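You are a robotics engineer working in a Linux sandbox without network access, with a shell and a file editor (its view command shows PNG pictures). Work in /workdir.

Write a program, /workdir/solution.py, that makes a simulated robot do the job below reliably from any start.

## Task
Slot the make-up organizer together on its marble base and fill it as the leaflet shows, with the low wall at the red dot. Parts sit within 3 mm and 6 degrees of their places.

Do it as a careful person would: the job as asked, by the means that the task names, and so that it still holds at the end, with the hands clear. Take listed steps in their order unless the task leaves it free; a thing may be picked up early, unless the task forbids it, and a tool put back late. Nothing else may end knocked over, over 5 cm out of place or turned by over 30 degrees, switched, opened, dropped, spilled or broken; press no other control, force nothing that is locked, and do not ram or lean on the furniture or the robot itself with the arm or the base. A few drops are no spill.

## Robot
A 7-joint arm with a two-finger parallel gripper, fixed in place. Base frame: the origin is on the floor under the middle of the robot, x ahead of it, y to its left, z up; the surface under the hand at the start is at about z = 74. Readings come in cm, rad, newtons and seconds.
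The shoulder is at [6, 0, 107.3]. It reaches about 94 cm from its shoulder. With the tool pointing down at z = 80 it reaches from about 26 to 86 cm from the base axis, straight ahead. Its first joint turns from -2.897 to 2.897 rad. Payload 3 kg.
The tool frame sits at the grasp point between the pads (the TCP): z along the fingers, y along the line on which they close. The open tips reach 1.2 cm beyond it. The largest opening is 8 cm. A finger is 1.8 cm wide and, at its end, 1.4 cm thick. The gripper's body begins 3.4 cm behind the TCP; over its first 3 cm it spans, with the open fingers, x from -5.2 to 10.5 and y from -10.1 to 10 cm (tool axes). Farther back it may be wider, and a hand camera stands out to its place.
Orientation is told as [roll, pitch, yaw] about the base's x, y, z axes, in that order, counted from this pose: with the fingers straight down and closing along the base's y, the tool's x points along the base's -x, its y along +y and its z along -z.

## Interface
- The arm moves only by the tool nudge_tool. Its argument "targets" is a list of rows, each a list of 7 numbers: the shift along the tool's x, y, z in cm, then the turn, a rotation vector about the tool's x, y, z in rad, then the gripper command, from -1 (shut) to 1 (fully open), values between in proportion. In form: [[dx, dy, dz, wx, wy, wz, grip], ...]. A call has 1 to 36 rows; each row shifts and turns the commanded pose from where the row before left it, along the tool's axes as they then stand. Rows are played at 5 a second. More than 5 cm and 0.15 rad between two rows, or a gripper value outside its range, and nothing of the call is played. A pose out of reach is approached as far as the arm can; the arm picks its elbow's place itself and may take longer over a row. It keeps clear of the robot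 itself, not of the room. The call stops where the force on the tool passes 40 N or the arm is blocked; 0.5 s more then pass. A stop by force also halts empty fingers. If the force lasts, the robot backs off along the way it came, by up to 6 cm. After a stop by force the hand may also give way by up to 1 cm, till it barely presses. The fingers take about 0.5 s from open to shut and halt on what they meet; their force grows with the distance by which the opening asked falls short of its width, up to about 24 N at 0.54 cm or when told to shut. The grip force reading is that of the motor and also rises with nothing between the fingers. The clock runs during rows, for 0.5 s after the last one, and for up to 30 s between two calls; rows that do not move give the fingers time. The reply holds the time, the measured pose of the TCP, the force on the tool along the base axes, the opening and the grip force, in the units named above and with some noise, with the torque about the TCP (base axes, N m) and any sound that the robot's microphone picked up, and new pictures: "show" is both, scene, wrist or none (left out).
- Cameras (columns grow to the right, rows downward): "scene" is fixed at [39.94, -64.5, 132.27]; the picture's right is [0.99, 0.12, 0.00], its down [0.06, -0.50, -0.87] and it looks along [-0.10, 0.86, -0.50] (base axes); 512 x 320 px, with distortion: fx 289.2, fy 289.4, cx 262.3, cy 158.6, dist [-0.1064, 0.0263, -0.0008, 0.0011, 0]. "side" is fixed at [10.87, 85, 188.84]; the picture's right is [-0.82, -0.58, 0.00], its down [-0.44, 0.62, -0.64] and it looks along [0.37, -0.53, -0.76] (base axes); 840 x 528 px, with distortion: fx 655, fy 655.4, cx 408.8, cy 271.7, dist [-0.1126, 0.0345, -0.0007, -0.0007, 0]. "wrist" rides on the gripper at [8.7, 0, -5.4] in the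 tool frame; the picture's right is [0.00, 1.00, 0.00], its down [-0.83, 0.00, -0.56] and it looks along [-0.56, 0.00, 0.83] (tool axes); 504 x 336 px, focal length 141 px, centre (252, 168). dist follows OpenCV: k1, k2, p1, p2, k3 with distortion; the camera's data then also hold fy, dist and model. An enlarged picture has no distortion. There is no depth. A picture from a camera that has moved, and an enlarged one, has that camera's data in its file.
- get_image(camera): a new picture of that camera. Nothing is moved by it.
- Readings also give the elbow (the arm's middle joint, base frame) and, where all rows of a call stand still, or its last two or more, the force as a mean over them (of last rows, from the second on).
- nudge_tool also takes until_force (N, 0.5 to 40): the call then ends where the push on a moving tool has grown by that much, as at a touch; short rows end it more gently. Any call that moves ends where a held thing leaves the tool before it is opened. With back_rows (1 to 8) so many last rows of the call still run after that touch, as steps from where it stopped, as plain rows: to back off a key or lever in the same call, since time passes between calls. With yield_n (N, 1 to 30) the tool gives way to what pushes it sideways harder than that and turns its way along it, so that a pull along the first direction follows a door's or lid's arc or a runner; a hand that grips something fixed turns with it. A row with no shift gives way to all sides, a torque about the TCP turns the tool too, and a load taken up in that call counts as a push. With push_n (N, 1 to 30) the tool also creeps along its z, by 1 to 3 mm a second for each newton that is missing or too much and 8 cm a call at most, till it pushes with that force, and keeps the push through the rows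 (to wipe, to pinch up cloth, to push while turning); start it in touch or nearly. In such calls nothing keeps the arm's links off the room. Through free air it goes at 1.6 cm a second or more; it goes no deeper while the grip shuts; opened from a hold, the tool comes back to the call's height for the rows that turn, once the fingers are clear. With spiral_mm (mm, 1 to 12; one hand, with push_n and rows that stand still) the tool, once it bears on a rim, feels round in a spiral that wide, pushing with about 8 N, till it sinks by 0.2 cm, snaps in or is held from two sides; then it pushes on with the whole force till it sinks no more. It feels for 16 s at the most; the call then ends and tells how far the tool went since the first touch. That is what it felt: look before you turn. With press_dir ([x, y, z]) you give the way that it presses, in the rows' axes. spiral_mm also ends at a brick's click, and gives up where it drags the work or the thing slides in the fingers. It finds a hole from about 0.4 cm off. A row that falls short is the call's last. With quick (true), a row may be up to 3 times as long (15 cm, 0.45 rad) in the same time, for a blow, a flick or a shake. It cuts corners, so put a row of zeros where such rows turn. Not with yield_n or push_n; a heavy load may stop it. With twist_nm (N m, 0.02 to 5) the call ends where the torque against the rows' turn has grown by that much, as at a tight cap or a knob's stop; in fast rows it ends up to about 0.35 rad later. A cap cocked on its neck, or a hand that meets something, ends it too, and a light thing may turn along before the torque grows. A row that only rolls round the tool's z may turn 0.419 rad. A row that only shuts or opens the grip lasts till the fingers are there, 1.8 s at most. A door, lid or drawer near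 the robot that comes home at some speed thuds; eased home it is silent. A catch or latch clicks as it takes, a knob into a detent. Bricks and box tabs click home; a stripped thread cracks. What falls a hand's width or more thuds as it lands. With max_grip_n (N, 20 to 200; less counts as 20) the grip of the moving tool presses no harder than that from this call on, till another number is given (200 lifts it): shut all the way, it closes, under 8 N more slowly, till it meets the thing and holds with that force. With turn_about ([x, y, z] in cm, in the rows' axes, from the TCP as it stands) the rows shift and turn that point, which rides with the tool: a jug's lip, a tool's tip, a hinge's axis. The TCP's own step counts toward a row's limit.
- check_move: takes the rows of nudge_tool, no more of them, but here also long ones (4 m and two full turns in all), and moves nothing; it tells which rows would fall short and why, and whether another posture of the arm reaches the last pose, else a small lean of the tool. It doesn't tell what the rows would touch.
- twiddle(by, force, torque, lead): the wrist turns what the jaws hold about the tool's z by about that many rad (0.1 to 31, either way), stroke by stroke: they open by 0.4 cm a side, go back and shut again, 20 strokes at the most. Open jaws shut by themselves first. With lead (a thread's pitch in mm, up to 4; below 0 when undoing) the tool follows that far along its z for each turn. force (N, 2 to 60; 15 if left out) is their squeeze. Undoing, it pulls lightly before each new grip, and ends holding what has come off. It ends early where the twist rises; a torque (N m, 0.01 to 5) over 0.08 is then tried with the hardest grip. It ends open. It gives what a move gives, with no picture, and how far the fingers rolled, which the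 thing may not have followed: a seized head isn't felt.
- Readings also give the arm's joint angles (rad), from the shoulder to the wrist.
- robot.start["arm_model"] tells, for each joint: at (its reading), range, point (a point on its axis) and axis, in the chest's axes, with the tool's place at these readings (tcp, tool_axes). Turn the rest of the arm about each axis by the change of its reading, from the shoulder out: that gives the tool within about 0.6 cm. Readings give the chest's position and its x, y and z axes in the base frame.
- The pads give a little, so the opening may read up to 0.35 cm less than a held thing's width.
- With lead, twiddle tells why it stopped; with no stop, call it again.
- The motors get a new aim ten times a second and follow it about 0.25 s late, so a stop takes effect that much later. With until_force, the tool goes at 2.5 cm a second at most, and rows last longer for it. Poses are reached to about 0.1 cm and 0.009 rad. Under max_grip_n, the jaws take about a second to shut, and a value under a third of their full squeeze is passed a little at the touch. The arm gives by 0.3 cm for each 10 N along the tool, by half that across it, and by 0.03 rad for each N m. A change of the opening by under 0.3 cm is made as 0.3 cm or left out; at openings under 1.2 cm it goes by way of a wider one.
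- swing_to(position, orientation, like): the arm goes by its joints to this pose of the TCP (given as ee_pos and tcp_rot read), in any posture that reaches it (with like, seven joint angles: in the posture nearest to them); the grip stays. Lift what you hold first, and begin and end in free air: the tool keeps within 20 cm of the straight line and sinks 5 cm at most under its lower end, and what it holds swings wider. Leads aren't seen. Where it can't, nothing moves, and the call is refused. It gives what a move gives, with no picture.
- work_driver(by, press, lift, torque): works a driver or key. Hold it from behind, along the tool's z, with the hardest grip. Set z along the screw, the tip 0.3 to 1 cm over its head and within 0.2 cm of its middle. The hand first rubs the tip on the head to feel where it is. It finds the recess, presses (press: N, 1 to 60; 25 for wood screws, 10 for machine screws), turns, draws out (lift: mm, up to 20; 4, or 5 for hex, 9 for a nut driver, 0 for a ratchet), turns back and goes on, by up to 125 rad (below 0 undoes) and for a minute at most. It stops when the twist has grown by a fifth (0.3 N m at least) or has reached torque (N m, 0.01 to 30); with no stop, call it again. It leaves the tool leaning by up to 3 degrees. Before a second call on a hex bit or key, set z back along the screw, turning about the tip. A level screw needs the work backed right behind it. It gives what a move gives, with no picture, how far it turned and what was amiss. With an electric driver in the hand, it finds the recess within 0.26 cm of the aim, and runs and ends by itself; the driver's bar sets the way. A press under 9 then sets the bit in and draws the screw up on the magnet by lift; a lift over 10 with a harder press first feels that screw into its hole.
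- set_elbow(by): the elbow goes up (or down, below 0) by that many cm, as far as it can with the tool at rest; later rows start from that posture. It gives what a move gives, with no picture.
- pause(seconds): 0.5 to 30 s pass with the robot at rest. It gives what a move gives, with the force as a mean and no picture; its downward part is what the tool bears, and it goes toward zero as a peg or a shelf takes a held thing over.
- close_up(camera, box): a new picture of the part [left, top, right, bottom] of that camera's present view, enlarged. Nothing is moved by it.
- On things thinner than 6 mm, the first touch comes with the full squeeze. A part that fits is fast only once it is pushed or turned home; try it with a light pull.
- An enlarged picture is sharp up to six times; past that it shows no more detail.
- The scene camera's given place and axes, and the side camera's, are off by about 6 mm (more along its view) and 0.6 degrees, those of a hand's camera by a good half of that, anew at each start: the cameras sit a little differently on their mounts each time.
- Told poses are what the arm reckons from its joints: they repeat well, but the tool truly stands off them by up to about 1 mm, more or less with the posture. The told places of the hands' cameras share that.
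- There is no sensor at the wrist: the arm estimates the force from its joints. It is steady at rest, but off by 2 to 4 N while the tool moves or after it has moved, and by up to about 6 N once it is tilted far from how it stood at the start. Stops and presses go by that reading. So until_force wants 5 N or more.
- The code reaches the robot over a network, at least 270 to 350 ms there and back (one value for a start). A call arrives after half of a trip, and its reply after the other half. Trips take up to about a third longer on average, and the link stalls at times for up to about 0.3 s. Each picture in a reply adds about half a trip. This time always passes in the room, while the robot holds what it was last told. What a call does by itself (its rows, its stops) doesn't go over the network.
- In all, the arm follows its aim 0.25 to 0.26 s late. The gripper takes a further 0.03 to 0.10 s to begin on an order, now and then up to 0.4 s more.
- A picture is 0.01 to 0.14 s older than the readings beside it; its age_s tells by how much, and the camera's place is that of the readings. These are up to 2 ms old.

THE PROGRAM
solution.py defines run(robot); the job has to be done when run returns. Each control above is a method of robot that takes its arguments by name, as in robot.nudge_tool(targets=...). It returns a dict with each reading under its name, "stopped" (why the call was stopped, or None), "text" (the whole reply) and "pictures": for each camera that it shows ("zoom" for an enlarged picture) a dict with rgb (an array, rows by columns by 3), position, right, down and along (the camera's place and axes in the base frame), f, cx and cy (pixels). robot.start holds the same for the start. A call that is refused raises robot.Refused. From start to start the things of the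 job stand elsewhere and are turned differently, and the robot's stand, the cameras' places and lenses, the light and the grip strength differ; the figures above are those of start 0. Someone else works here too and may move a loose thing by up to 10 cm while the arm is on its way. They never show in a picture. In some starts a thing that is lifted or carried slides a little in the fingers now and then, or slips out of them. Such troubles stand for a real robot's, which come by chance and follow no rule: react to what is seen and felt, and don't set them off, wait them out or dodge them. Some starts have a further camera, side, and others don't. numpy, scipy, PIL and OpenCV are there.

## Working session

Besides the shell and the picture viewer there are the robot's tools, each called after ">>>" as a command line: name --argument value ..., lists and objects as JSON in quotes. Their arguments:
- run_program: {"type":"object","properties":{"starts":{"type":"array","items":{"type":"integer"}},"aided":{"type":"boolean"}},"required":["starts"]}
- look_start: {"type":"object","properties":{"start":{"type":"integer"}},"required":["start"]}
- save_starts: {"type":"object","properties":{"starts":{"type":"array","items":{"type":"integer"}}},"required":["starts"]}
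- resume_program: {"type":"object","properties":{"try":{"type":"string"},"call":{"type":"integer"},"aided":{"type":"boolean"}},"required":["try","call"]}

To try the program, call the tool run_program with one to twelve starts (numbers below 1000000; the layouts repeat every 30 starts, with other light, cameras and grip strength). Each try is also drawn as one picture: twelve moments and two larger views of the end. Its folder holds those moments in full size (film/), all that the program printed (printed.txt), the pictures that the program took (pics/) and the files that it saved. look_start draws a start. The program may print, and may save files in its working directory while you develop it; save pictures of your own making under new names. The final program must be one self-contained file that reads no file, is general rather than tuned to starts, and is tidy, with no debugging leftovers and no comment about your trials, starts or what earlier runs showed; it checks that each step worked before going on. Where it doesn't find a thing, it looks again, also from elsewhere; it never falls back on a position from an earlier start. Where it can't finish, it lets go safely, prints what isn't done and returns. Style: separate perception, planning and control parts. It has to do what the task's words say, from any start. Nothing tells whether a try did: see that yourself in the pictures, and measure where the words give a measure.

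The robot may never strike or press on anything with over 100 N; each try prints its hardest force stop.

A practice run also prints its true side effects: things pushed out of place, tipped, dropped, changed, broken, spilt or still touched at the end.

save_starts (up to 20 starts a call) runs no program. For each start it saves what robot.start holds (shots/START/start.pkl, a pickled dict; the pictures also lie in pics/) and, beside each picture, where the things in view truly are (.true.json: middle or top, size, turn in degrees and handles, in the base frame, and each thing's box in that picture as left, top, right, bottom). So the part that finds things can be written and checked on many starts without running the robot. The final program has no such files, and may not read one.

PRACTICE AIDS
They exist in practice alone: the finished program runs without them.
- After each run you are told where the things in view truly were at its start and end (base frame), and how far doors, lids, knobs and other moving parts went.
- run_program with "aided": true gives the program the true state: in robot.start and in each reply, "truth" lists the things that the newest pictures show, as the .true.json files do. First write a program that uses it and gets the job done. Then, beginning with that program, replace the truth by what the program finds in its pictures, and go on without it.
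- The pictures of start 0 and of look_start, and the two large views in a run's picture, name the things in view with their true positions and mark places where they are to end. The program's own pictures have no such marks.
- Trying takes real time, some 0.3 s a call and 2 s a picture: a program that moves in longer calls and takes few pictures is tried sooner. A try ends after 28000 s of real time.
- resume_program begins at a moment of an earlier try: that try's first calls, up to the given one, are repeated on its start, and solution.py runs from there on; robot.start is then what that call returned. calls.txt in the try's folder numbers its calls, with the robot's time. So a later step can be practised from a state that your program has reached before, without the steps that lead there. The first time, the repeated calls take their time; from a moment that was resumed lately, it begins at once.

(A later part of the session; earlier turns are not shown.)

View /workdir/shots/0/pics/000_side.png

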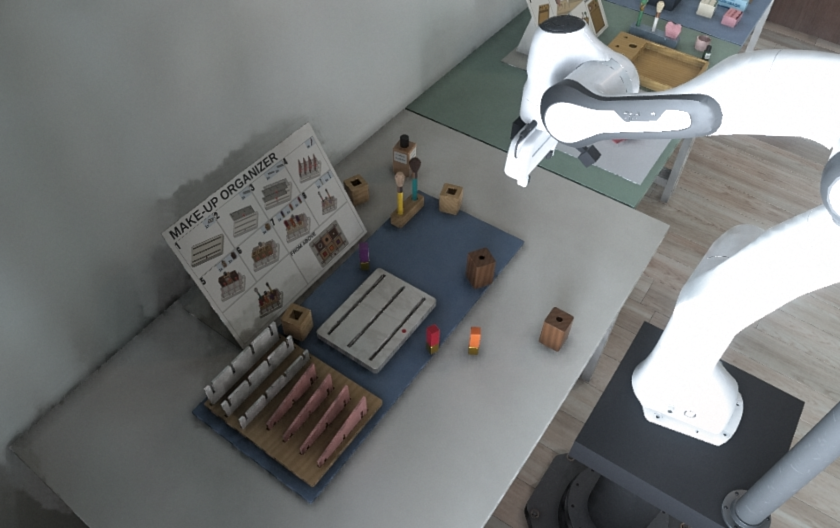

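```bash
cd /workdir; python3 - <<'E'
import json,glob
from collections import Counter
for s in range(30):
    th={}
    for c in ['scene','wrist','side']:
        try:
            j=json.load(open(f'shots/{s}/pics/000_{c}.true.json'))
        except Exception as e: continue
        for t in j['things']:
            th[(t['name'],tuple(t['centre']))]=t
    print('==',s,len(th))
    for t in th.values():
        print('   ',t['name'],t['centre'],t['size'],t['yaw'],t['tilt'],[k for k in t if k not in('name','centre','size','yaw','tilt','foot_top_z','box')])
E

```

```text
== 0 16
    low white wall [68.9, 47.0, 77.0] [19.4, 0.5, 3.8] -90.0 0 []
    medium white wall [73.1, 47.0, 77.7] [19.4, 0.5, 5.2] -90.0 0 []
    tall white wall [77.3, 47.0, 78.4] [19.4, 0.5, 6.6] -90.0 0 []
    sloped pink wall [64.7, 47.0, 78.2] [14.0, 0.5, 6.2] -90.0 0 []
    sloped pink wall [60.5, 47.0, 78.2] [14.0, 0.5, 6.2] -90.0 0 []
    sloped pink wall [56.3, 47.0, 78.2] [14.0, 0.5, 6.2] -90.0 0 []
    sloped pink wall [52.1, 47.0, 78.2] [14.0, 0.5, 6.2] -90.0 0 []
    dark brush holder [30.7, 3.0, 77.7] [4.8, 4.8, 7.4] 90.0 0 []
    dark brush holder [52.0, -1.5, 78.5] [4.8, 4.8, 7.4] -32.0 0 []
    square foundation bottle [87.8, -22.6, 79.6] [4.8, 4.8, 11.2] -171.0 0 []
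    pale lipstick holder [75.9, 32.7, 77.5] [4.8, 4.8, 5.4] 101.0 0 []
    pale lipstick holder [70.0, -17.3, 77.5] [4.8, 4.8, 5.4] 106.0 0 []
    pale lipstick holder [91.5, -6.9, 76.7] [4.8, 4.8, 5.4] 68.0 0 []
    square red lipstick [50.0, 20.4, 78.5] [2.0, 2.0, 7.4] 156.0 0 []
    square orange lipstick [43.1, 15.3, 77.7] [2.0, 2.0, 7.4] -59.0 0 []
    square purple lipstick [75.1, 10.7, 78.5] [2.0, 2.0, 7.4] -143.0 0 []
== 1 16
    low white wall [68.9, 27.0, 77.0] [19.4, 0.5, 3.8] -90.0 0 []
    medium white wall [73.1, 27.0, 77.7] [19.4, 0.5, 5.2] -90.0 0 []
    tall white wall [77.3, 27.0, 78.4] [19.4, 0.5, 6.6] -90.0 0 []
    sloped pink wall [64.7, 27.0, 78.2] [14.0, 0.5, 6.2] -90.0 0 []
    sloped pink wall [60.5, 27.0, 78.2] [14.0, 0.5, 6.2] -90.0 0 []
    sloped pink wall [56.3, 27.0, 78.2] [14.0, 0.5, 6.2] -90.0 0 []
    sloped pink wall [52.1, 27.0, 78.2] [14.0, 0.5, 6.2] -90.0 0 []
    dark brush holder [45.2, 12.4, 77.7] [4.8, 4.8, 7.4] -139.0 0 []
    dark brush holder [89.3, -26.9, 77.7] [4.8, 4.8, 7.4] -123.0 0 []
    square foundation bottle [34.9, -11.5, 79.6] [4.8, 4.8, 11.2] -52.0 0 []
    pale lipstick holder [46.8, -37.4, 77.1] [4.8, 4.8, 5.4] -115.0 9 []
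    pale lipstick holder [67.2, -26.6, 77.5] [4.8, 4.8, 5.4] 108.0 0 []
    pale lipstick holder [69.3, -43.4, 76.7] [4.8, 4.8, 5.4] -5.0 0 []
    square red lipstick [75.6, -13.4, 78.5] [2.0, 2.0, 7.4] -10.0 0 []
    square orange lipstick [59.5, -47.3, 77.7] [2.0, 2.0, 7.4] -59.0 0 []
    square purple lipstick [76.0, -5.3, 78.5] [2.0, 2.0, 7.4] -103.0 0 []
== 2 16
    low white wall [73.9, 42.0, 77.0] [19.4, 0.5, 3.8] -90.0 0 []
    medium white wall [78.1, 42.0, 77.7] [19.4, 0.5, 5.2] -90.0 0 []
    tall white wall [82.3, 42.0, 78.4] [19.4, 0.5, 6.6] -90.0 0 []
    sloped pink wall [69.7, 42.0, 78.2] [14.0, 0.5, 6.2] -90.0 0 []
    sloped pink wall [65.5, 42.0, 78.2] [14.0, 0.5, 6.2] -90.0 0 []
    sloped pink wall [61.3, 42.0, 78.2] [14.0, 0.5, 6.2] -90.0 0 []
    sloped pink wall [57.1, 42.0, 78.2] [14.0, 0.5, 6.2] -90.0 0 []
    dark brush holder [84.3, -29.3, 77.7] [4.8, 4.8, 7.4] 0.0 0 []
    dark brush holder [81.6, -0.2, 78.5] [4.8, 4.8, 7.4] -152.0 0 []
    square foundation bottle [80.9, 15.2, 80.4] [4.8, 4.8, 11.2] -92.0 0 []
    pale lipstick holder [43.7, 28.3, 76.7] [4.8, 4.8, 5.4] -84.0 0 []
    pale lipstick holder [56.6, -28.2, 76.7] [4.8, 4.8, 5.4] -124.0 0 []
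    pale lipstick holder [72.4, -18.7, 77.5] [4.8, 4.8, 5.4] 73.0 0 []
    square red lipstick [56.1, -20.9, 78.5] [2.0, 2.0, 7.4] 131.0 0 []
    square orange lipstick [74.5, -26.1, 77.7] [2.0, 2.0, 7.4] 175.0 0 []
    square purple lipstick [48.9, -7.4, 75.0] [2.0, 2.0, 7.4] 107.0 90 []
== 3 16
    low white wall [73.9, 47.0, 77.0] [19.4, 0.5, 3.8] -90.0 0 []
    medium white wall [78.1, 47.0, 77.7] [19.4, 0.5, 5.2] -90.0 0 []
    tall white wall [82.3, 47.0, 78.4] [19.4, 0.5, 6.6] -90.0 0 []
    sloped pink wall [69.7, 47.0, 78.2] [14.0, 0.5, 6.2] -90.0 0 []
    sloped pink wall [65.5, 47.0, 78.2] [14.0, 0.5, 6.2] -90.0 0 []
    sloped pink wall [61.3, 47.0, 78.2] [14.0, 0.5, 6.2] -90.0 0 []
    sloped pink wall [57.1, 47.0, 78.2] [14.0, 0.5, 6.2] -90.0 0 []
    dark brush holder [79.6, -25.0, 77.7] [4.8, 4.8, 7.4] -129.0 0 []
    dark brush holder [81.5, 1.9, 78.5] [4.8, 4.8, 7.4] 101.0 0 []
    square foundation bottle [44.3, -7.6, 79.6] [4.8, 4.8, 11.2] 6.0 0 []
    pale lipstick holder [56.2, 20.2, 77.5] [4.8, 4.8, 5.4] 66.0 0 []
    pale lipstick holder [41.3, 14.7, 76.7] [4.8, 4.8, 5.4] -77.0 0 []
    pale lipstick holder [62.8, -4.3, 77.5] [4.8, 4.8, 5.4] -111.0 0 []
    square red lipstick [46.0, 8.3, 77.7] [2.0, 2.0, 7.4] -23.0 0 []
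    square orange lipstick [50.5, 0.2, 75.0] [2.0, 2.0, 7.4] 89.0 90 []
    square purple lipstick [64.5, 6.4, 78.5] [2.0, 2.0, 7.4] -44.0 0 []
== 4 16
    low white wall [68.9, 32.0, 77.0] [19.4, 0.5, 3.8] -90.0 0 []
    medium white wall [73.1, 32.0, 77.7] [19.4, 0.5, 5.2] -90.0 0 []
    tall white wall [77.3, 32.0, 78.4] [19.4, 0.5, 6.6] -90.0 0 []
    sloped pink wall [64.7, 32.0, 78.2] [14.0, 0.5, 6.2] -90.0 0 []
    sloped pink wall [60.5, 32.0, 78.2] [14.0, 0.5, 6.2] -90.0 0 []
    sloped pink wall [56.3, 32.0, 78.2] [14.0, 0.5, 6.2] -90.0 0 []
    sloped pink wall [52.1, 32.0, 78.2] [14.0, 0.5, 6.2] -90.0 0 []
    dark brush holder [89.8, -25.7, 77.7] [4.8, 4.8, 7.4] -59.0 0 []
    dark brush holder [59.5, -26.9, 78.5] [4.8, 4.8, 7.4] 10.0 0 []
    square foundation bottle [46.8, -31.6, 80.1] [4.8, 4.8, 11.2] -42.0 10 []
    pale lipstick holder [44.4, 12.2, 76.7] [4.8, 4.8, 5.4] 125.0 0 []
    pale lipstick holder [67.9, -9.6, 77.5] [4.8, 4.8, 5.4] 94.0 0 []
    pale lipstick holder [72.3, -32.9, 77.5] [4.8, 4.8, 5.4] -81.0 0 []
    square red lipstick [72.5, -26.3, 78.5] [2.0, 2.0, 7.4] -128.0 0 []
    square orange lipstick [45.1, -23.7, 75.0] [2.0, 2.0, 7.4] -76.0 90 []
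    square purple lipstick [40.0, -8.0, 77.7] [2.0, 2.0, 7.4] -173.0 0 []
== 5 16
    low white wall [68.9, 47.0, 77.0] [19.4, 0.5, 3.8] -90.0 0 []
    medium white wall [73.1, 47.0, 77.7] [19.4, 0.5, 5.2] -90.0 0 []
    tall white wall [77.3, 47.0, 78.4] [19.4, 0.5, 6.6] -90.0 0 []
    sloped pink wall [64.7, 47.0, 78.2] [14.0, 0.5, 6.2] -90.0 0 []
    sloped pink wall [60.5, 47.0, 78.2] [14.0, 0.5, 6.2] -90.0 0 []
    sloped pink wall [56.3, 47.0, 78.2] [14.0, 0.5, 6.2] -90.0 0 []
    sloped pink wall [52.1, 47.0, 78.2] [14.0, 0.5, 6.2] -90.0 0 []
    dark brush holder [39.7, 1.9, 77.7] [4.8, 4.8, 7.4] -126.0 0 []
    dark brush holder [75.8, -21.2, 78.1] [4.8, 4.8, 7.4] 128.0 8 []
    square foundation bottle [50.7, -27.6, 76.4] [4.8, 4.8, 11.2] 11.0 90 []
    pale lipstick holder [63.0, -5.9, 77.5] [4.8, 4.8, 5.4] -102.0 0 []
    pale lipstick holder [59.0, -24.5, 76.7] [4.8, 4.8, 5.4] 47.0 0 []
    pale lipstick holder [88.0, -7.0, 76.7] [4.8, 4.8, 5.4] 31.0 0 []
    square red lipstick [72.3, -10.1, 78.5] [2.0, 2.0, 7.4] 139.0 0 []
    square orange lipstick [75.5, 7.6, 78.5] [2.0, 2.0, 7.4] -50.0 0 []
    square purple lipstick [49.8, 22.7, 78.5] [2.0, 2.0, 7.4] -113.0 0 []
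== 6 16
    low white wall [73.9, 32.0, 77.0] [19.4, 0.5, 3.8] -90.0 0 []
    medium white wall [78.1, 32.0, 77.7] [19.4, 0.5, 5.2] -90.0 0 []
    tall white wall [82.3, 32.0, 78.4] [19.4, 0.5, 6.6] -90.0 0 []
    sloped pink wall [69.7, 32.0, 78.2] [14.0, 0.5, 6.2] -90.0 0 []
    sloped pink wall [65.5, 32.0, 78.2] [14.0, 0.5, 6.2] -90.0 0 []
    sloped pink wall [61.3, 32.0, 78.2] [14.0, 0.5, 6.2] -90.0 0 []
    sloped pink wall [57.1, 32.0, 78.2] [14.0, 0.5, 6.2] -90.0 0 []
    dark brush holder [69.2, -38.0, 77.7] [4.8, 4.8, 7.4] 156.0 0 []
    dark brush holder [41.3, -0.9, 77.7] [4.8, 4.8, 7.4] 61.0 0 []
    square foundation bottle [82.6, -43.4, 76.4] [4.8, 4.8, 11.2] -95.0 90 []
    pale lipstick holder [69.9, -21.1, 77.5] [4.8, 4.8, 5.4] -173.0 0 []
    pale lipstick holder [63.0, -22.1, 77.5] [4.8, 4.8, 5.4] 6.0 0 []
    pale lipstick holder [53.3, -0.7, 77.4] [4.8, 4.8, 5.4] -65.0 14 []
    square red lipstick [56.8, -30.9, 78.5] [2.0, 2.0, 7.4] 93.0 0 []
    square orange lipstick [55.8, -22.7, 78.5] [2.0, 2.0, 7.4] -20.0 0 []
    square purple lipstick [91.2, -22.9, 77.7] [2.0, 2.0, 7.4] 122.0 0 []
== 7 16
    low white wall [68.9, 37.0, 77.0] [19.4, 0.5, 3.8] -90.0 0 []
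    medium white wall [73.1, 37.0, 77.7] [19.4, 0.5, 5.2] -90.0 0 []
    tall white wall [77.3, 37.0, 78.4] [19.4, 0.5, 6.6] -90.0 0 []
    sloped pink wall [64.7, 37.0, 78.2] [14.0, 0.5, 6.2] -90.0 0 []
    sloped pink wall [60.5, 37.0, 78.2] [14.0, 0.5, 6.2] -90.0 0 []
    sloped pink wall [56.3, 37.0, 78.2] [14.0, 0.5, 6.2] -90.0 0 []
    sloped pink wall [52.1, 37.0, 78.2] [14.0, 0.5, 6.2] -90.0 0 []
    dark brush holder [88.6, -17.3, 77.7] [4.8, 4.8, 7.4] -169.0 0 []
    dark brush holder [88.9, -27.0, 77.7] [4.8, 4.8, 7.4] 12.0 0 []
    square foundation bottle [62.8, -22.3, 80.4] [4.8, 4.8, 11.2] 76.0 0 []
    pale lipstick holder [41.6, -4.1, 76.7] [4.8, 4.8, 5.4] -118.0 0 []
    pale lipstick holder [54.2, -11.3, 77.5] [4.8, 4.8, 5.4] -104.0 0 []
    pale lipstick holder [56.6, -30.2, 77.1] [4.8, 4.8, 5.4] 105.0 10 []
    square red lipstick [62.8, -3.5, 78.5] [2.0, 2.0, 7.4] -169.0 0 []
    square orange lipstick [34.4, -25.1, 77.7] [2.0, 2.0, 7.4] -32.0 0 []
    square purple lipstick [67.3, -33.0, 77.7] [2.0, 2.0, 7.4] -36.0 0 []
== 8 16
    low white wall [68.9, 32.0, 77.0] [19.4, 0.5, 3.8] -90.0 0 []
    medium white wall [73.1, 32.0, 77.7] [19.4, 0.5, 5.2] -90.0 0 []
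    tall white wall [77.3, 32.0, 78.4] [19.4, 0.5, 6.6] -90.0 0 []
    sloped pink wall [64.7, 32.0, 78.2] [14.0, 0.5, 6.2] -90.0 0 []
    sloped pink wall [60.5, 32.0, 78.2] [14.0, 0.5, 6.2] -90.0 0 []
    sloped pink wall [56.3, 32.0, 78.2] [14.0, 0.5, 6.2] -90.0 0 []
    sloped pink wall [52.1, 32.0, 78.2] [14.0, 0.5, 6.2] -90.0 0 []
    dark brush holder [76.9, -8.3, 78.5] [4.8, 4.8, 7.4] 103.0 0 []
    dark brush holder [69.6, -31.0, 78.5] [4.8, 4.8, 7.4] 152.0 0 []
    square foundation bottle [58.8, -40.4, 79.6] [4.8, 4.8, 11.2] -57.0 0 []
    pale lipstick holder [50.4, -24.5, 77.5] [4.8, 4.8, 5.4] 40.0 0 []
    pale lipstick holder [45.0, -3.3, 76.7] [4.8, 4.8, 5.4] -34.0 0 []
    pale lipstick holder [70.4, -20.2, 77.5] [4.8, 4.8, 5.4] 80.0 0 []
    square red lipstick [65.2, -18.4, 78.5] [2.0, 2.0, 7.4] 1.0 0 []
    square orange lipstick [44.6, 16.2, 77.7] [2.0, 2.0, 7.4] -107.0 0 []
    square purple lipstick [63.4, -24.8, 78.5] [2.0, 2.0, 7.4] -100.0 0 []
== 9 16
    low white wall [73.9, 42.0, 77.0] [19.4, 0.5, 3.8] -90.0 0 []
    medium white wall [78.1, 42.0, 77.7] [19.4, 0.5, 5.2] -90.0 0 []
    tall white wall [82.3, 42.0, 78.4] [19.4, 0.5, 6.6] -90.0 0 []
    sloped pink wall [69.7, 42.0, 78.2] [14.0, 0.5, 6.2] -90.0 0 []
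    sloped pink wall [65.5, 42.0, 78.2] [14.0, 0.5, 6.2] -90.0 0 []
    sloped pink wall [61.3, 42.0, 78.2] [14.0, 0.5, 6.2] -90.0 0 []
    sloped pink wall [57.1, 42.0, 78.2] [14.0, 0.5, 6.2] -90.0 0 []
    dark brush holder [73.6, -30.4, 77.7] [4.8, 4.8, 7.4] 155.0 0 []
    dark brush holder [37.3, -0.2, 77.7] [4.8, 4.8, 7.4] 107.0 0 []
    square foundation bottle [45.1, -17.2, 76.4] [4.8, 4.8, 11.2] -103.0 90 []
    pale lipstick holder [91.7, -13.8, 76.7] [4.8, 4.8, 5.4] -130.0 0 []
    pale lipstick holder [54.3, 0.5, 77.5] [4.8, 4.8, 5.4] -152.0 0 []
    pale lipstick holder [75.3, -19.7, 77.5] [4.8, 4.8, 5.4] -172.0 0 []
    square red lipstick [56.8, 14.5, 78.5] [2.0, 2.0, 7.4] -85.0 0 []
    square orange lipstick [51.4, 24.9, 77.7] [2.0, 2.0, 7.4] 102.0 0 []
    square purple lipstick [47.1, 8.9, 77.7] [2.0, 2.0, 7.4] 127.0 0 []
== 10 16
    low white wall [73.9, 32.0, 77.0] [19.4, 0.5, 3.8] -90.0 0 []
    medium white wall [78.1, 32.0, 77.7] [19.4, 0.5, 5.2] -90.0 0 []
    tall white wall [82.3, 32.0, 78.4] [19.4, 0.5, 6.6] -90.0 0 []
    sloped pink wall [69.7, 32.0, 78.2] [14.0, 0.5, 6.2] -90.0 0 []
    sloped pink wall [65.5, 32.0, 78.2] [14.0, 0.5, 6.2] -90.0 0 []
    sloped pink wall [61.3, 32.0, 78.2] [14.0, 0.5, 6.2] -90.0 0 []
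    sloped pink wall [57.1, 32.0, 78.2] [14.0, 0.5, 6.2] -90.0 0 []
    dark brush holder [46.7, -13.8, 77.7] [4.8, 4.8, 7.4] 110.0 0 []
    dark brush holder [81.5, -34.5, 78.3] [4.8, 4.8, 7.4] 8.0 21 []
    square foundation bottle [41.5, -1.8, 79.6] [4.8, 4.8, 11.2] 115.0 0 []
    pale lipstick holder [90.6, -27.2, 76.7] [4.8, 4.8, 5.4] 5.0 0 []
    pale lipstick holder [67.6, -28.7, 77.5] [4.8, 4.8, 5.4] -127.0 0 []
    pale lipstick holder [80.4, -10.3, 77.5] [4.8, 4.8, 5.4] -81.0 0 []
    square red lipstick [54.9, -2.9, 78.5] [2.0, 2.0, 7.4] -4.0 0 []
    square orange lipstick [57.6, -32.8, 78.5] [2.0, 2.0, 7.4] -139.0 0 []
    square purple lipstick [72.5, -17.9, 78.5] [2.0, 2.0, 7.4] 117.0 0 []
== 11 16
    low white wall [68.9, 32.0, 77.0] [19.4, 0.5, 3.8] -90.0 0 []
    medium white wall [73.1, 32.0, 77.7] [19.4, 0.5, 5.2] -90.0 0 []
    tall white wall [77.3, 32.0, 78.4] [19.4, 0.5, 6.6] -90.0 0 []
    sloped pink wall [64.7, 32.0, 78.2] [14.0, 0.5, 6.2] -90.0 0 []
    sloped pink wall [60.5, 32.0, 78.2] [14.0, 0.5, 6.2] -90.0 0 []
    sloped pink wall [56.3, 32.0, 78.2] [14.0, 0.5, 6.2] -90.0 0 []
    sloped pink wall [52.1, 32.0, 78.2] [14.0, 0.5, 6.2] -90.0 0 []
    dark brush holder [76.4, -34.5, 78.3] [4.8, 4.8, 7.4] 35.0 12 []
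    dark brush holder [49.9, -4.1, 78.5] [4.8, 4.8, 7.4] 70.0 0 []
    square foundation bottle [73.0, -12.0, 80.4] [4.8, 4.8, 11.2] -137.0 0 []
    pale lipstick holder [50.0, -19.5, 77.5] [4.8, 4.8, 5.4] 10.0 0 []
    pale lipstick holder [37.2, -24.8, 76.7] [4.8, 4.8, 5.4] 122.0 0 []
    pale lipstick holder [66.9, -24.0, 77.5] [4.8, 4.8, 5.4] -70.0 0 []
    square red lipstick [88.1, -25.2, 77.7] [2.0, 2.0, 7.4] 146.0 0 []
    square orange lipstick [60.6, -17.8, 78.5] [2.0, 2.0, 7.4] 89.0 0 []
    square purple lipstick [49.4, 7.8, 78.5] [2.0, 2.0, 7.4] 85.0 0 []
== 12 16
    low white wall [68.9, 32.0, 77.0] [19.4, 0.5, 3.8] -90.0 0 []
    medium white wall [73.1, 32.0, 77.7] [19.4, 0.5, 5.2] -90.0 0 []
    tall white wall [77.3, 32.0, 78.4] [19.4, 0.5, 6.6] -90.0 0 []
    sloped pink wall [64.7, 32.0, 78.2] [14.0, 0.5, 6.2] -90.0 0 []
    sloped pink wall [60.5, 32.0, 78.2] [14.0, 0.5, 6.2] -90.0 0 []
    sloped pink wall [56.3, 32.0, 78.2] [14.0, 0.5, 6.2] -90.0 0 []
    sloped pink wall [52.1, 32.0, 78.2] [14.0, 0.5, 6.2] -90.0 0 []
    dark brush holder [47.7, 16.3, 78.2] [4.8, 4.8, 7.4] -5.0 15 []
    dark brush holder [68.5, -14.0, 78.5] [4.8, 4.8, 7.4] -112.0 0 []
    square foundation bottle [66.2, -38.5, 79.6] [4.8, 4.8, 11.2] 147.0 0 []
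    pale lipstick holder [68.1, -27.9, 77.5] [4.8, 4.8, 5.4] 156.0 0 []
    pale lipstick holder [48.0, -29.8, 77.3] [4.8, 4.8, 5.4] -72.0 13 []
    pale lipstick holder [85.2, -25.5, 76.7] [4.8, 4.8, 5.4] -132.0 0 []
    square red lipstick [54.5, -17.8, 78.5] [2.0, 2.0, 7.4] 134.0 0 []
    square orange lipstick [75.6, 5.4, 78.5] [2.0, 2.0, 7.4] 113.0 0 []
    square purple lipstick [42.4, -27.2, 77.7] [2.0, 2.0, 7.4] 127.0 0 []
== 13 16
    low white wall [68.9, 32.0, 77.0] [19.4, 0.5, 3.8] -90.0 0 []
    medium white wall [73.1, 32.0, 77.7] [19.4, 0.5, 5.2] -90.0 0 []
    tall white wall [77.3, 32.0, 78.4] [19.4, 0.5, 6.6] -90.0 0 []
    sloped pink wall [64.7, 32.0, 78.2] [14.0, 0.5, 6.2] -90.0 0 []
    sloped pink wall [60.5, 32.0, 78.2] [14.0, 0.5, 6.2] -90.0 0 []
< truncated lines 228-285 >
...6.7] [4.8, 4.8, 5.4] -32.0 0 []
    pale lipstick holder [78.5, -38.0, 76.7] [4.8, 4.8, 5.4] -22.0 0 []
    square red lipstick [46.4, -8.6, 77.7] [2.0, 2.0, 7.4] 144.0 0 []
    square orange lipstick [81.0, 2.9, 78.5] [2.0, 2.0, 7.4] -55.0 0 []
    square purple lipstick [85.0, -32.0, 78.5] [2.0, 2.0, 7.4] -142.0 0 []
== 17 16
    low white wall [68.9, 47.0, 77.0] [19.4, 0.5, 3.8] -90.0 0 []
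    medium white wall [73.1, 47.0, 77.7] [19.4, 0.5, 5.2] -90.0 0 []
    tall white wall [77.3, 47.0, 78.4] [19.4, 0.5, 6.6] -90.0 0 []
    sloped pink wall [64.7, 47.0, 78.2] [14.0, 0.5, 6.2] -90.0 0 []
    sloped pink wall [60.5, 47.0, 78.2] [14.0, 0.5, 6.2] -90.0 0 []
    sloped pink wall [56.3, 47.0, 78.2] [14.0, 0.5, 6.2] -90.0 0 []
    sloped pink wall [52.1, 47.0, 78.2] [14.0, 0.5, 6.2] -90.0 0 []
    dark brush holder [68.7, 3.5, 78.5] [4.8, 4.8, 7.4] -90.0 0 []
    dark brush holder [89.6, -8.3, 77.7] [4.8, 4.8, 7.4] 146.0 0 []
    square foundation bottle [53.8, -23.4, 79.6] [4.8, 4.8, 11.2] 22.0 0 []
    pale lipstick holder [41.7, 13.7, 76.7] [4.8, 4.8, 5.4] -137.0 0 []
    pale lipstick holder [50.9, 13.5, 77.5] [4.8, 4.8, 5.4] 163.0 0 []
    pale lipstick holder [75.9, 2.8, 77.5] [4.8, 4.8, 5.4] 28.0 0 []
    square red lipstick [43.8, 4.4, 77.7] [2.0, 2.0, 7.4] 25.0 0 []
    square orange lipstick [67.8, -11.6, 78.5] [2.0, 2.0, 7.4] 94.0 0 []
    square purple lipstick [65.4, -7.5, 78.5] [2.0, 2.0, 7.4] 122.0 0 []
== 18 16
    low white wall [68.9, 37.0, 77.0] [19.4, 0.5, 3.8] -90.0 0 []
    medium white wall [73.1, 37.0, 77.7] [19.4, 0.5, 5.2] -90.0 0 []
    tall white wall [77.3, 37.0, 78.4] [19.4, 0.5, 6.6] -90.0 0 []
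    sloped pink wall [64.7, 37.0, 78.2] [14.0, 0.5, 6.2] -90.0 0 []
    sloped pink wall [60.5, 37.0, 78.2] [14.0, 0.5, 6.2] -90.0 0 []
    sloped pink wall [56.3, 37.0, 78.2] [14.0, 0.5, 6.2] -90.0 0 []
    sloped pink wall [52.1, 37.0, 78.2] [14.0, 0.5, 6.2] -90.0 0 []
    dark brush holder [47.6, 18.0, 78.3] [4.8, 4.8, 7.4] -133.0 11 []
    dark brush holder [77.2, -33.4, 77.7] [4.8, 4.8, 7.4] 31.0 0 []
    square foundation bottle [45.7, -2.4, 79.9] [4.8, 4.8, 11.2] -164.0 11 []
    pale lipstick holder [76.9, 13.5, 77.5] [4.8, 4.8, 5.4] 180.0 0 []
    pale lipstick holder [42.4, -18.1, 76.7] [4.8, 4.8, 5.4] -32.0 0 []
    pale lipstick holder [51.8, -34.3, 76.7] [4.8, 4.8, 5.4] 168.0 0 []
    square red lipstick [49.7, 8.0, 78.5] [2.0, 2.0, 7.4] -99.0 0 []
    square orange lipstick [74.9, -2.4, 78.5] [2.0, 2.0, 7.4] -76.0 0 []
    square purple lipstick [40.5, -5.4, 77.7] [2.0, 2.0, 7.4] 99.0 0 []
== 19 16
    low white wall [68.9, 37.0, 77.0] [19.4, 0.5, 3.8] -90.0 0 []
    medium white wall [73.1, 37.0, 77.7] [19.4, 0.5, 5.2] -90.0 0 []
    tall white wall [77.3, 37.0, 78.4] [19.4, 0.5, 6.6] -90.0 0 []
    sloped pink wall [64.7, 37.0, 78.2] [14.0, 0.5, 6.2] -90.0 0 []
    sloped pink wall [60.5, 37.0, 78.2] [14.0, 0.5, 6.2] -90.0 0 []
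    sloped pink wall [56.3, 37.0, 78.2] [14.0, 0.5, 6.2] -90.0 0 []
    sloped pink wall [52.1, 37.0, 78.2] [14.0, 0.5, 6.2] -90.0 0 []
    dark brush holder [49.4, -22.4, 78.5] [4.8, 4.8, 7.4] -135.0 0 []
    dark brush holder [66.2, -31.2, 77.7] [4.8, 4.8, 7.4] 53.0 0 []
    square foundation bottle [56.5, -5.6, 80.4] [4.8, 4.8, 11.2] -111.0 0 []
    pale lipstick holder [60.3, -13.5, 77.5] [4.8, 4.8, 5.4] 28.0 0 []
    pale lipstick holder [50.4, 8.2, 77.5] [4.8, 4.8, 5.4] 167.0 0 []
    pale lipstick holder [82.3, -35.4, 76.7] [4.8, 4.8, 5.4] 54.0 0 []
    square red lipstick [79.8, -25.9, 78.5] [2.0, 2.0, 7.4] 80.0 0 []
    square orange lipstick [44.5, -8.6, 75.0] [2.0, 2.0, 7.4] -88.0 90 []
    square purple lipstick [43.2, -1.3, 75.0] [2.0, 2.0, 7.4] -98.0 90 []
== 20 16
    low white wall [73.9, 32.0, 77.0] [19.4, 0.5, 3.8] -90.0 0 []
    medium white wall [78.1, 32.0, 77.7] [19.4, 0.5, 5.2] -90.0 0 []
    tall white wall [82.3, 32.0, 78.4] [19.4, 0.5, 6.6] -90.0 0 []
    sloped pink wall [69.7, 32.0, 78.2] [14.0, 0.5, 6.2] -90.0 0 []
    sloped pink wall [65.5, 32.0, 78.2] [14.0, 0.5, 6.2] -90.0 0 []
    sloped pink wall [61.3, 32.0, 78.2] [14.0, 0.5, 6.2] -90.0 0 []
    sloped pink wall [57.1, 32.0, 78.2] [14.0, 0.5, 6.2] -90.0 0 []
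    dark brush holder [62.3, -12.7, 78.5] [4.8, 4.8, 7.4] -13.0 0 []
    dark brush holder [90.8, -22.3, 77.7] [4.8, 4.8, 7.4] 179.0 0 []
    square foundation bottle [73.7, -24.6, 80.4] [4.8, 4.8, 11.2] -113.0 0 []
    pale lipstick holder [47.7, -4.9, 76.7] [4.8, 4.8, 5.4] -9.0 0 []
    pale lipstick holder [71.5, -11.9, 77.5] [4.8, 4.8, 5.4] 33.0 0 []
    pale lipstick holder [55.7, -30.8, 77.5] [4.8, 4.8, 5.4] 69.0 0 []
    square red lipstick [45.4, -15.0, 77.7] [2.0, 2.0, 7.4] 99.0 0 []
    square orange lipstick [78.7, -37.1, 77.7] [2.0, 2.0, 7.4] 109.0 0 []
    square purple lipstick [81.3, -7.3, 78.5] [2.0, 2.0, 7.4] 171.0 0 []
== 21 16
    low white wall [68.9, 37.0, 77.0] [19.4, 0.5, 3.8] -90.0 0 []
    medium white wall [73.1, 37.0, 77.7] [19.4, 0.5, 5.2] -90.0 0 []
    tall white wall [77.3, 37.0, 78.4] [19.4, 0.5, 6.6] -90.0 0 []
    sloped pink wall [64.7, 37.0, 78.2] [14.0, 0.5, 6.2] -90.0 0 []
    sloped pink wall [60.5, 37.0, 78.2] [14.0, 0.5, 6.2] -90.0 0 []
    sloped pink wall [56.3, 37.0, 78.2] [14.0, 0.5, 6.2] -90.0 0 []
    sloped pink wall [52.1, 37.0, 78.2] [14.0, 0.5, 6.2] -90.0 0 []
    dark brush holder [76.7, 0.8, 78.5] [4.8, 4.8, 7.4] -8.0 0 []
    dark brush holder [86.7, -25.7, 77.7] [4.8, 4.8, 7.4] -64.0 0 []
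    square foundation bottle [70.1, -13.5, 80.4] [4.8, 4.8, 11.2] -157.0 0 []
    pale lipstick holder [50.9, -29.5, 77.3] [4.8, 4.8, 5.4] 149.0 11 []
    pale lipstick holder [54.1, -13.7, 77.5] [4.8, 4.8, 5.4] -75.0 0 []
    pale lipstick holder [72.1, -32.7, 76.7] [4.8, 4.8, 5.4] -64.0 0 []
    square red lipstick [64.6, -33.9, 77.7] [2.0, 2.0, 7.4] -6.0 0 []
    square orange lipstick [78.7, -25.9, 78.5] [2.0, 2.0, 7.4] -95.0 0 []
    square purple lipstick [41.9, -6.0, 77.7] [2.0, 2.0, 7.4] -43.0 0 []
== 22 16
    low white wall [68.9, 37.0, 77.0] [19.4, 0.5, 3.8] -90.0 0 []
    medium white wall [73.1, 37.0, 77.7] [19.4, 0.5, 5.2] -90.0 0 []
    tall white wall [77.3, 37.0, 78.4] [19.4, 0.5, 6.6] -90.0 0 []
    sloped pink wall [64.7, 37.0, 78.2] [14.0, 0.5, 6.2] -90.0 0 []
    sloped pink wall [60.5, 37.0, 78.2] [14.0, 0.5, 6.2] -90.0 0 []
    sloped pink wall [56.3, 37.0, 78.2] [14.0, 0.5, 6.2] -90.0 0 []
    sloped pink wall [52.1, 37.0, 78.2] [14.0, 0.5, 6.2] -90.0 0 []
    dark brush holder [57.7, -34.5, 77.7] [4.8, 4.8, 7.4] 67.0 0 []
    dark brush holder [89.0, -28.1, 77.7] [4.8, 4.8, 7.4] 124.0 0 []
    square foundation bottle [58.2, -16.5, 80.4] [4.8, 4.8, 11.2] -166.0 0 []
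    pale lipstick holder [46.3, -9.9, 76.7] [4.8, 4.8, 5.4] 180.0 0 []
    pale lipstick holder [60.6, -6.7, 77.5] [4.8, 4.8, 5.4] -32.0 0 []
    pale lipstick holder [67.3, -32.3, 76.7] [4.8, 4.8, 5.4] 162.0 0 []
    square red lipstick [75.0, -9.0, 78.5] [2.0, 2.0, 7.4] 11.0 0 []
    square orange lipstick [53.7, -22.2, 78.5] [2.0, 2.0, 7.4] 86.0 0 []
    square purple lipstick [49.5, -21.7, 78.5] [2.0, 2.0, 7.4] 109.0 0 []
== 23 16
    low white wall [68.9, 47.0, 77.0] [19.4, 0.5, 3.8] -90.0 0 []
    medium white wall [73.1, 47.0, 77.7] [19.4, 0.5, 5.2] -90.0 0 []
    tall white wall [77.3, 47.0, 78.4] [19.4, 0.5, 6.6] -90.0 0 []
    sloped pink wall [64.7, 47.0, 78.2] [14.0, 0.5, 6.2] -90.0 0 []
    sloped pink wall [60.5, 47.0, 78.2] [14.0, 0.5, 6.2] -90.0 0 []
    sloped pink wall [56.3, 47.0, 78.2] [14.0, 0.5, 6.2] -90.0 0 []
    sloped pink wall [52.1, 47.0, 78.2] [14.0, 0.5, 6.2] -90.0 0 []
    dark brush holder [76.4, 12.8, 78.5] [4.8, 4.8, 7.4] -142.0 0 []
    dark brush holder [47.1, -16.5, 78.2] [4.8, 4.8, 7.4] -151.0 10 []
    square foundation bottle [70.2, -4.3, 80.4] [4.8, 4.8, 11.2] -76.0 0 []
    pale lipstick holder [47.8, 26.9, 77.2] [4.8, 4.8, 5.4] 88.0 14 []
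    pale lipstick holder [59.9, 3.1, 77.5] [4.8, 4.8, 5.4] -108.0 0 []
    pale lipstick holder [92.7, -6.7, 76.7] [4.8, 4.8, 5.4] 105.0 0 []
    square red lipstick [45.5, 14.7, 77.7] [2.0, 2.0, 7.4] -51.0 0 []
    square orange lipstick [45.2, 4.2, 77.7] [2.0, 2.0, 7.4] 84.0 0 []
    square purple lipstick [59.1, -22.8, 77.7] [2.0, 2.0, 7.4] 117.0 0 []
== 24 16
    low white wall [68.9, 37.0, 77.0] [19.4, 0.5, 3.8] -90.0 0 []
    medium white wall [73.1, 37.0, 77.7] [19.4, 0.5, 5.2] -90.0 0 []
    tall white wall [77.3, 37.0, 78.4] [19.4, 0.5, 6.6] -90.0 0 []
    sloped pink wall [64.7, 37.0, 78.2] [14.0, 0.5, 6.2] -90.0 0 []
    sloped pink wall [60.5, 37.0, 78.2] [14.0, 0.5, 6.2] -90.0 0 []
    sloped pink wall [56.3, 37.0, 78.2] [14.0, 0.5, 6.2] -90.0 0 []
    sloped pink wall [52.1, 37.0, 78.2] [14.0, 0.5, 6.2] -90.0 0 []
    dark brush holder [60.7, -9.8, 78.5] [4.8, 4.8, 7.4] -61.0 0 []
    dark brush holder [66.6, -17.8, 78.5] [4.8, 4.8, 7.4] 16.0 0 []
    square foundation bottle [63.2, -38.6, 79.6] [4.8, 4.8, 11.2] -137.0 0 []
    pale lipstick holder [46.8, -1.5, 77.1] [4.8, 4.8, 5.4] 81.0 10 []
    pale lipstick holder [39.5, -17.6, 76.7] [4.8, 4.8, 5.4] -171.0 0 []
    pale lipstick holder [86.5, -18.7, 76.7] [4.8, 4.8, 5.4] -17.0 0 []
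    square red lipstick [58.0, -26.2, 78.5] [2.0, 2.0, 7.4] 41.0 0 []
    square orange lipstick [38.9, 17.0, 77.7] [2.0, 2.0, 7.4] 122.0 0 []
    square purple lipstick [71.5, -6.3, 78.5] [2.0, 2.0, 7.4] 1.0 0 []
== 25 16
    low white wall [68.9, 47.0, 77.0] [19.4, 0.5, 3.8] -90.0 0 []
    medium white wall [73.1, 47.0, 77.7] [19.4, 0.5, 5.2] -90.0 0 []
    tall white wall [77.3, 47.0, 78.4] [19.4, 0.5, 6.6] -90.0 0 []
    sloped pink wall [64.7, 47.0, 78.2] [14.0, 0.5, 6.2] -90.0 0 []
    sloped pink wall [60.5, 47.0, 78.2] [14.0, 0.5, 6.2] -90.0 0 []
    sloped pink wall [56.3, 47.0, 78.2] [14.0, 0.5, 6.2] -90.0 0 []
    sloped pink wall [52.1, 47.0, 78.2] [14.0, 0.5, 6.2] -90.0 0 []
    dark brush holder [58.2, 3.1, 78.5] [4.8, 4.8, 7.4] -174.0 0 []
    dark brush holder [93.5, -3.7, 77.7] [4.8, 4.8, 7.4] -172.0 0 []
    square foundation bottle [67.1, -9.8, 80.4] [4.8, 4.8, 11.2] -173.0 0 []
    pale lipstick holder [43.3, 31.2, 76.7] [4.8, 4.8, 5.4] -164.0 0 []
    pale lipstick holder [76.6, 20.7, 77.5] [4.8, 4.8, 5.4] 94.0 0 []
    pale lipstick holder [46.7, 15.2, 77.1] [4.8, 4.8, 5.4] 8.0 10 []
    square red lipstick [78.2, -25.5, 77.7] [2.0, 2.0, 7.4] -172.0 0 []
    square orange lipstick [43.7, -4.4, 75.0] [2.0, 2.0, 7.4] 10.0 90 []
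    square purple lipstick [76.0, -0.9, 78.5] [2.0, 2.0, 7.4] 90.0 0 []
== 26 16
    low white wall [68.9, 32.0, 77.0] [19.4, 0.5, 3.8] -90.0 0 []
    medium white wall [73.1, 32.0, 77.7] [19.4, 0.5, 5.2] -90.0 0 []
    tall white wall [77.3, 32.0, 78.4] [19.4, 0.5, 6.6] -90.0 0 []
    sloped pink wall [64.7, 32.0, 78.2] [14.0, 0.5, 6.2] -90.0 0 []
    sloped pink wall [60.5, 32.0, 78.2] [14.0, 0.5, 6.2] -90.0 0 []
    sloped pink wall [56.3, 32.0, 78.2] [14.0, 0.5, 6.2] -90.0 0 []
    sloped pink wall [52.1, 32.0, 78.2] [14.0, 0.5, 6.2] -90.0 0 []
    dark brush holder [43.2, 1.0, 77.7] [4.8, 4.8, 7.4] -149.0 0 []
    dark brush holder [50.2, -34.9, 78.2] [4.8, 4.8, 7.4] -28.0 11 []
    square foundation bottle [73.7, -34.9, 80.1] [4.8, 4.8, 11.2] -127.0 12 []
    pale lipstick holder [53.6, -11.9, 77.5] [4.8, 4.8, 5.4] 63.0 0 []
    pale lipstick holder [84.4, -18.4, 76.7] [4.8, 4.8, 5.4] -51.0 0 []
    pale lipstick holder [70.1, -11.7, 77.5] [4.8, 4.8, 5.4] 61.0 0 []
    square red lipstick [39.6, -13.4, 77.7] [2.0, 2.0, 7.4] 129.0 0 []
    square orange lipstick [30.7, -11.2, 77.7] [2.0, 2.0, 7.4] -110.0 0 []
    square purple lipstick [62.8, -21.3, 78.5] [2.0, 2.0, 7.4] -32.0 0 []
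== 27 16
    low white wall [73.9, 42.0, 77.0] [19.4, 0.5, 3.8] -90.0 0 []
    medium white wall [78.1, 42.0, 77.7] [19.4, 0.5, 5.2] -90.0 0 []
    tall white wall [82.3, 42.0, 78.4] [19.4, 0.5, 6.6] -90.0 0 []
    sloped pink wall [69.7, 42.0, 78.2] [14.0, 0.5, 6.2] -90.0 0 []
    sloped pink wall [65.5, 42.0, 78.2] [14.0, 0.5, 6.2] -90.0 0 []
    sloped pink wall [61.3, 42.0, 78.2] [14.0, 0.5, 6.2] -90.0 0 []
    sloped pink wall [57.1, 42.0, 78.2] [14.0, 0.5, 6.2] -90.0 0 []
    dark brush holder [75.1, -18.6, 78.5] [4.8, 4.8, 7.4] -36.0 0 []
    dark brush holder [52.3, 15.4, 78.2] [4.8, 4.8, 7.4] 96.0 12 []
    square foundation bottle [67.0, -18.6, 80.4] [4.8, 4.8, 11.2] 119.0 0 []
    pale lipstick holder [89.0, -10.2, 76.7] [4.8, 4.8, 5.4] -6.0 0 []
    pale lipstick holder [86.6, -30.9, 76.7] [4.8, 4.8, 5.4] -161.0 0 []
    pale lipstick holder [67.9, -26.9, 76.7] [4.8, 4.8, 5.4] -95.0 0 []
    square red lipstick [59.2, -20.2, 78.5] [2.0, 2.0, 7.4] 9.0 0 []
    square orange lipstick [79.3, 2.5, 78.5] [2.0, 2.0, 7.4] -44.0 0 []
    square purple lipstick [71.1, -0.1, 78.5] [2.0, 2.0, 7.4] -60.0 0 []
== 28 16
    low white wall [68.9, 27.0, 77.0] [19.4, 0.5, 3.8] -90.0 0 []
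    medium white wall [73.1, 27.0, 77.7] [19.4, 0.5, 5.2] -90.0 0 []
    tall white wall [77.3, 27.0, 78.4] [19.4, 0.5, 6.6] -90.0 0 []
    sloped pink wall [64.7, 27.0, 78.2] [14.0, 0.5, 6.2] -90.0 0 []
    sloped pink wall [60.5, 27.0, 78.2] [14.0, 0.5, 6.2] -90.0 0 []
    sloped pink wall [56.3, 27.0, 78.2] [14.0, 0.5, 6.2] -90.0 0 []
    sloped pink wall [52.1, 27.0, 78.2] [14.0, 0.5, 6.2] -90.0 0 []
    dark brush holder [51.3, -7.1, 78.5] [4.8, 4.8, 7.4] 163.0 0 []
    dark brush holder [88.8, -29.0, 77.7] [4.8, 4.8, 7.4] -167.0 0 []
    square foundation bottle [36.8, -22.5, 79.6] [4.8, 4.8, 11.2] -70.0 0 []
    pale lipstick holder [68.6, -44.4, 76.7] [4.8, 4.8, 5.4] 52.0 0 []
    pale lipstick holder [81.1, -40.4, 77.1] [4.8, 4.8, 5.4] 97.0 10 []
    pale lipstick holder [50.4, -15.5, 77.5] [4.8, 4.8, 5.4] -52.0 0 []
    square red lipstick [51.6, -34.3, 78.5] [2.0, 2.0, 7.4] -123.0 0 []
    square orange lipstick [45.3, -32.6, 77.7] [2.0, 2.0, 7.4] -116.0 0 []
    square purple lipstick [43.1, -10.5, 77.7] [2.0, 2.0, 7.4] 120.0 0 []
== 29 16
    low white wall [68.9, 47.0, 77.0] [19.4, 0.5, 3.8] -90.0 0 []
    medium white wall [73.1, 47.0, 77.7] [19.4, 0.5, 5.2] -90.0 0 []
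    tall white wall [77.3, 47.0, 78.4] [19.4, 0.5, 6.6] -90.0 0 []
    sloped pink wall [64.7, 47.0, 78.2] [14.0, 0.5, 6.2] -90.0 0 []
    sloped pink wall [60.5, 47.0, 78.2] [14.0, 0.5, 6.2] -90.0 0 []
    sloped pink wall [56.3, 47.0, 78.2] [14.0, 0.5, 6.2] -90.0 0 []
    sloped pink wall [52.1, 47.0, 78.2] [14.0, 0.5, 6.2] -90.0 0 []
    dark brush holder [50.7, 10.5, 78.5] [4.8, 4.8, 7.4] -124.0 0 []
    dark brush holder [75.4, 5.4, 78.5] [4.8, 4.8, 7.4] -9.0 0 []
    square foundation bottle [37.0, 1.4, 79.6] [4.8, 4.8, 11.2] -99.0 0 []
    pale lipstick holder [55.8, -10.4, 77.5] [4.8, 4.8, 5.4] -53.0 0 []
    pale lipstick holder [42.0, -18.1, 76.7] [4.8, 4.8, 5.4] -139.0 0 []
    pale lipstick holder [67.5, -14.2, 77.5] [4.8, 4.8, 5.4] 67.0 0 []
    square red lipstick [43.8, 1.5, 77.7] [2.0, 2.0, 7.4] -103.0 0 []
    square orange lipstick [41.6, 33.7, 77.7] [2.0, 2.0, 7.4] 60.0 0 []
    square purple lipstick [60.4, -24.3, 77.7] [2.0, 2.0, 7.4] -140.0 0 []
```

```bash
cd /workdir; python3 - <<'E'
import cv2, numpy as np
for k in range(5):
    ims=[cv2.imread(f'shots/{s}/pics/000_side.png') for s in range(k*6,k*6+6)]
    print([i.shape for i in ims])
    ims=[cv2.putText(cv2.resize(i,(840,528)),str(k*6+n),(10,30),0,1,(0,255,255),2) for n,i in enumerate(ims)]
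    cv2.imwrite(f'pics/side_{k}.png',np.vstack([np.hstack(ims[0:2]),np.hstack(ims[2:4]),np.hstack(ims[4:6])]))
E

```

```text
[(528, 840, 3), (528, 840, 3), (528, 840, 3), (528, 840, 3), (528, 840, 3), (528, 840, 3)]
[(528, 840, 3), (528, 840, 3), (528, 840, 3), (528, 840, 3), (528, 840, 3), (528, 840, 3)]
[(528, 840, 3), (528, 840, 3), (528, 840, 3), (528, 840, 3), (528, 840, 3), (528, 840, 3)]
[(528, 840, 3), (528, 840, 3), (528, 840, 3), (528, 840, 3), (528, 840, 3), (528, 840, 3)]
[(528, 840, 3), (528, 840, 3), (528, 840, 3), (528, 840, 3), (528, 840, 3), (528, 840, 3)]
```

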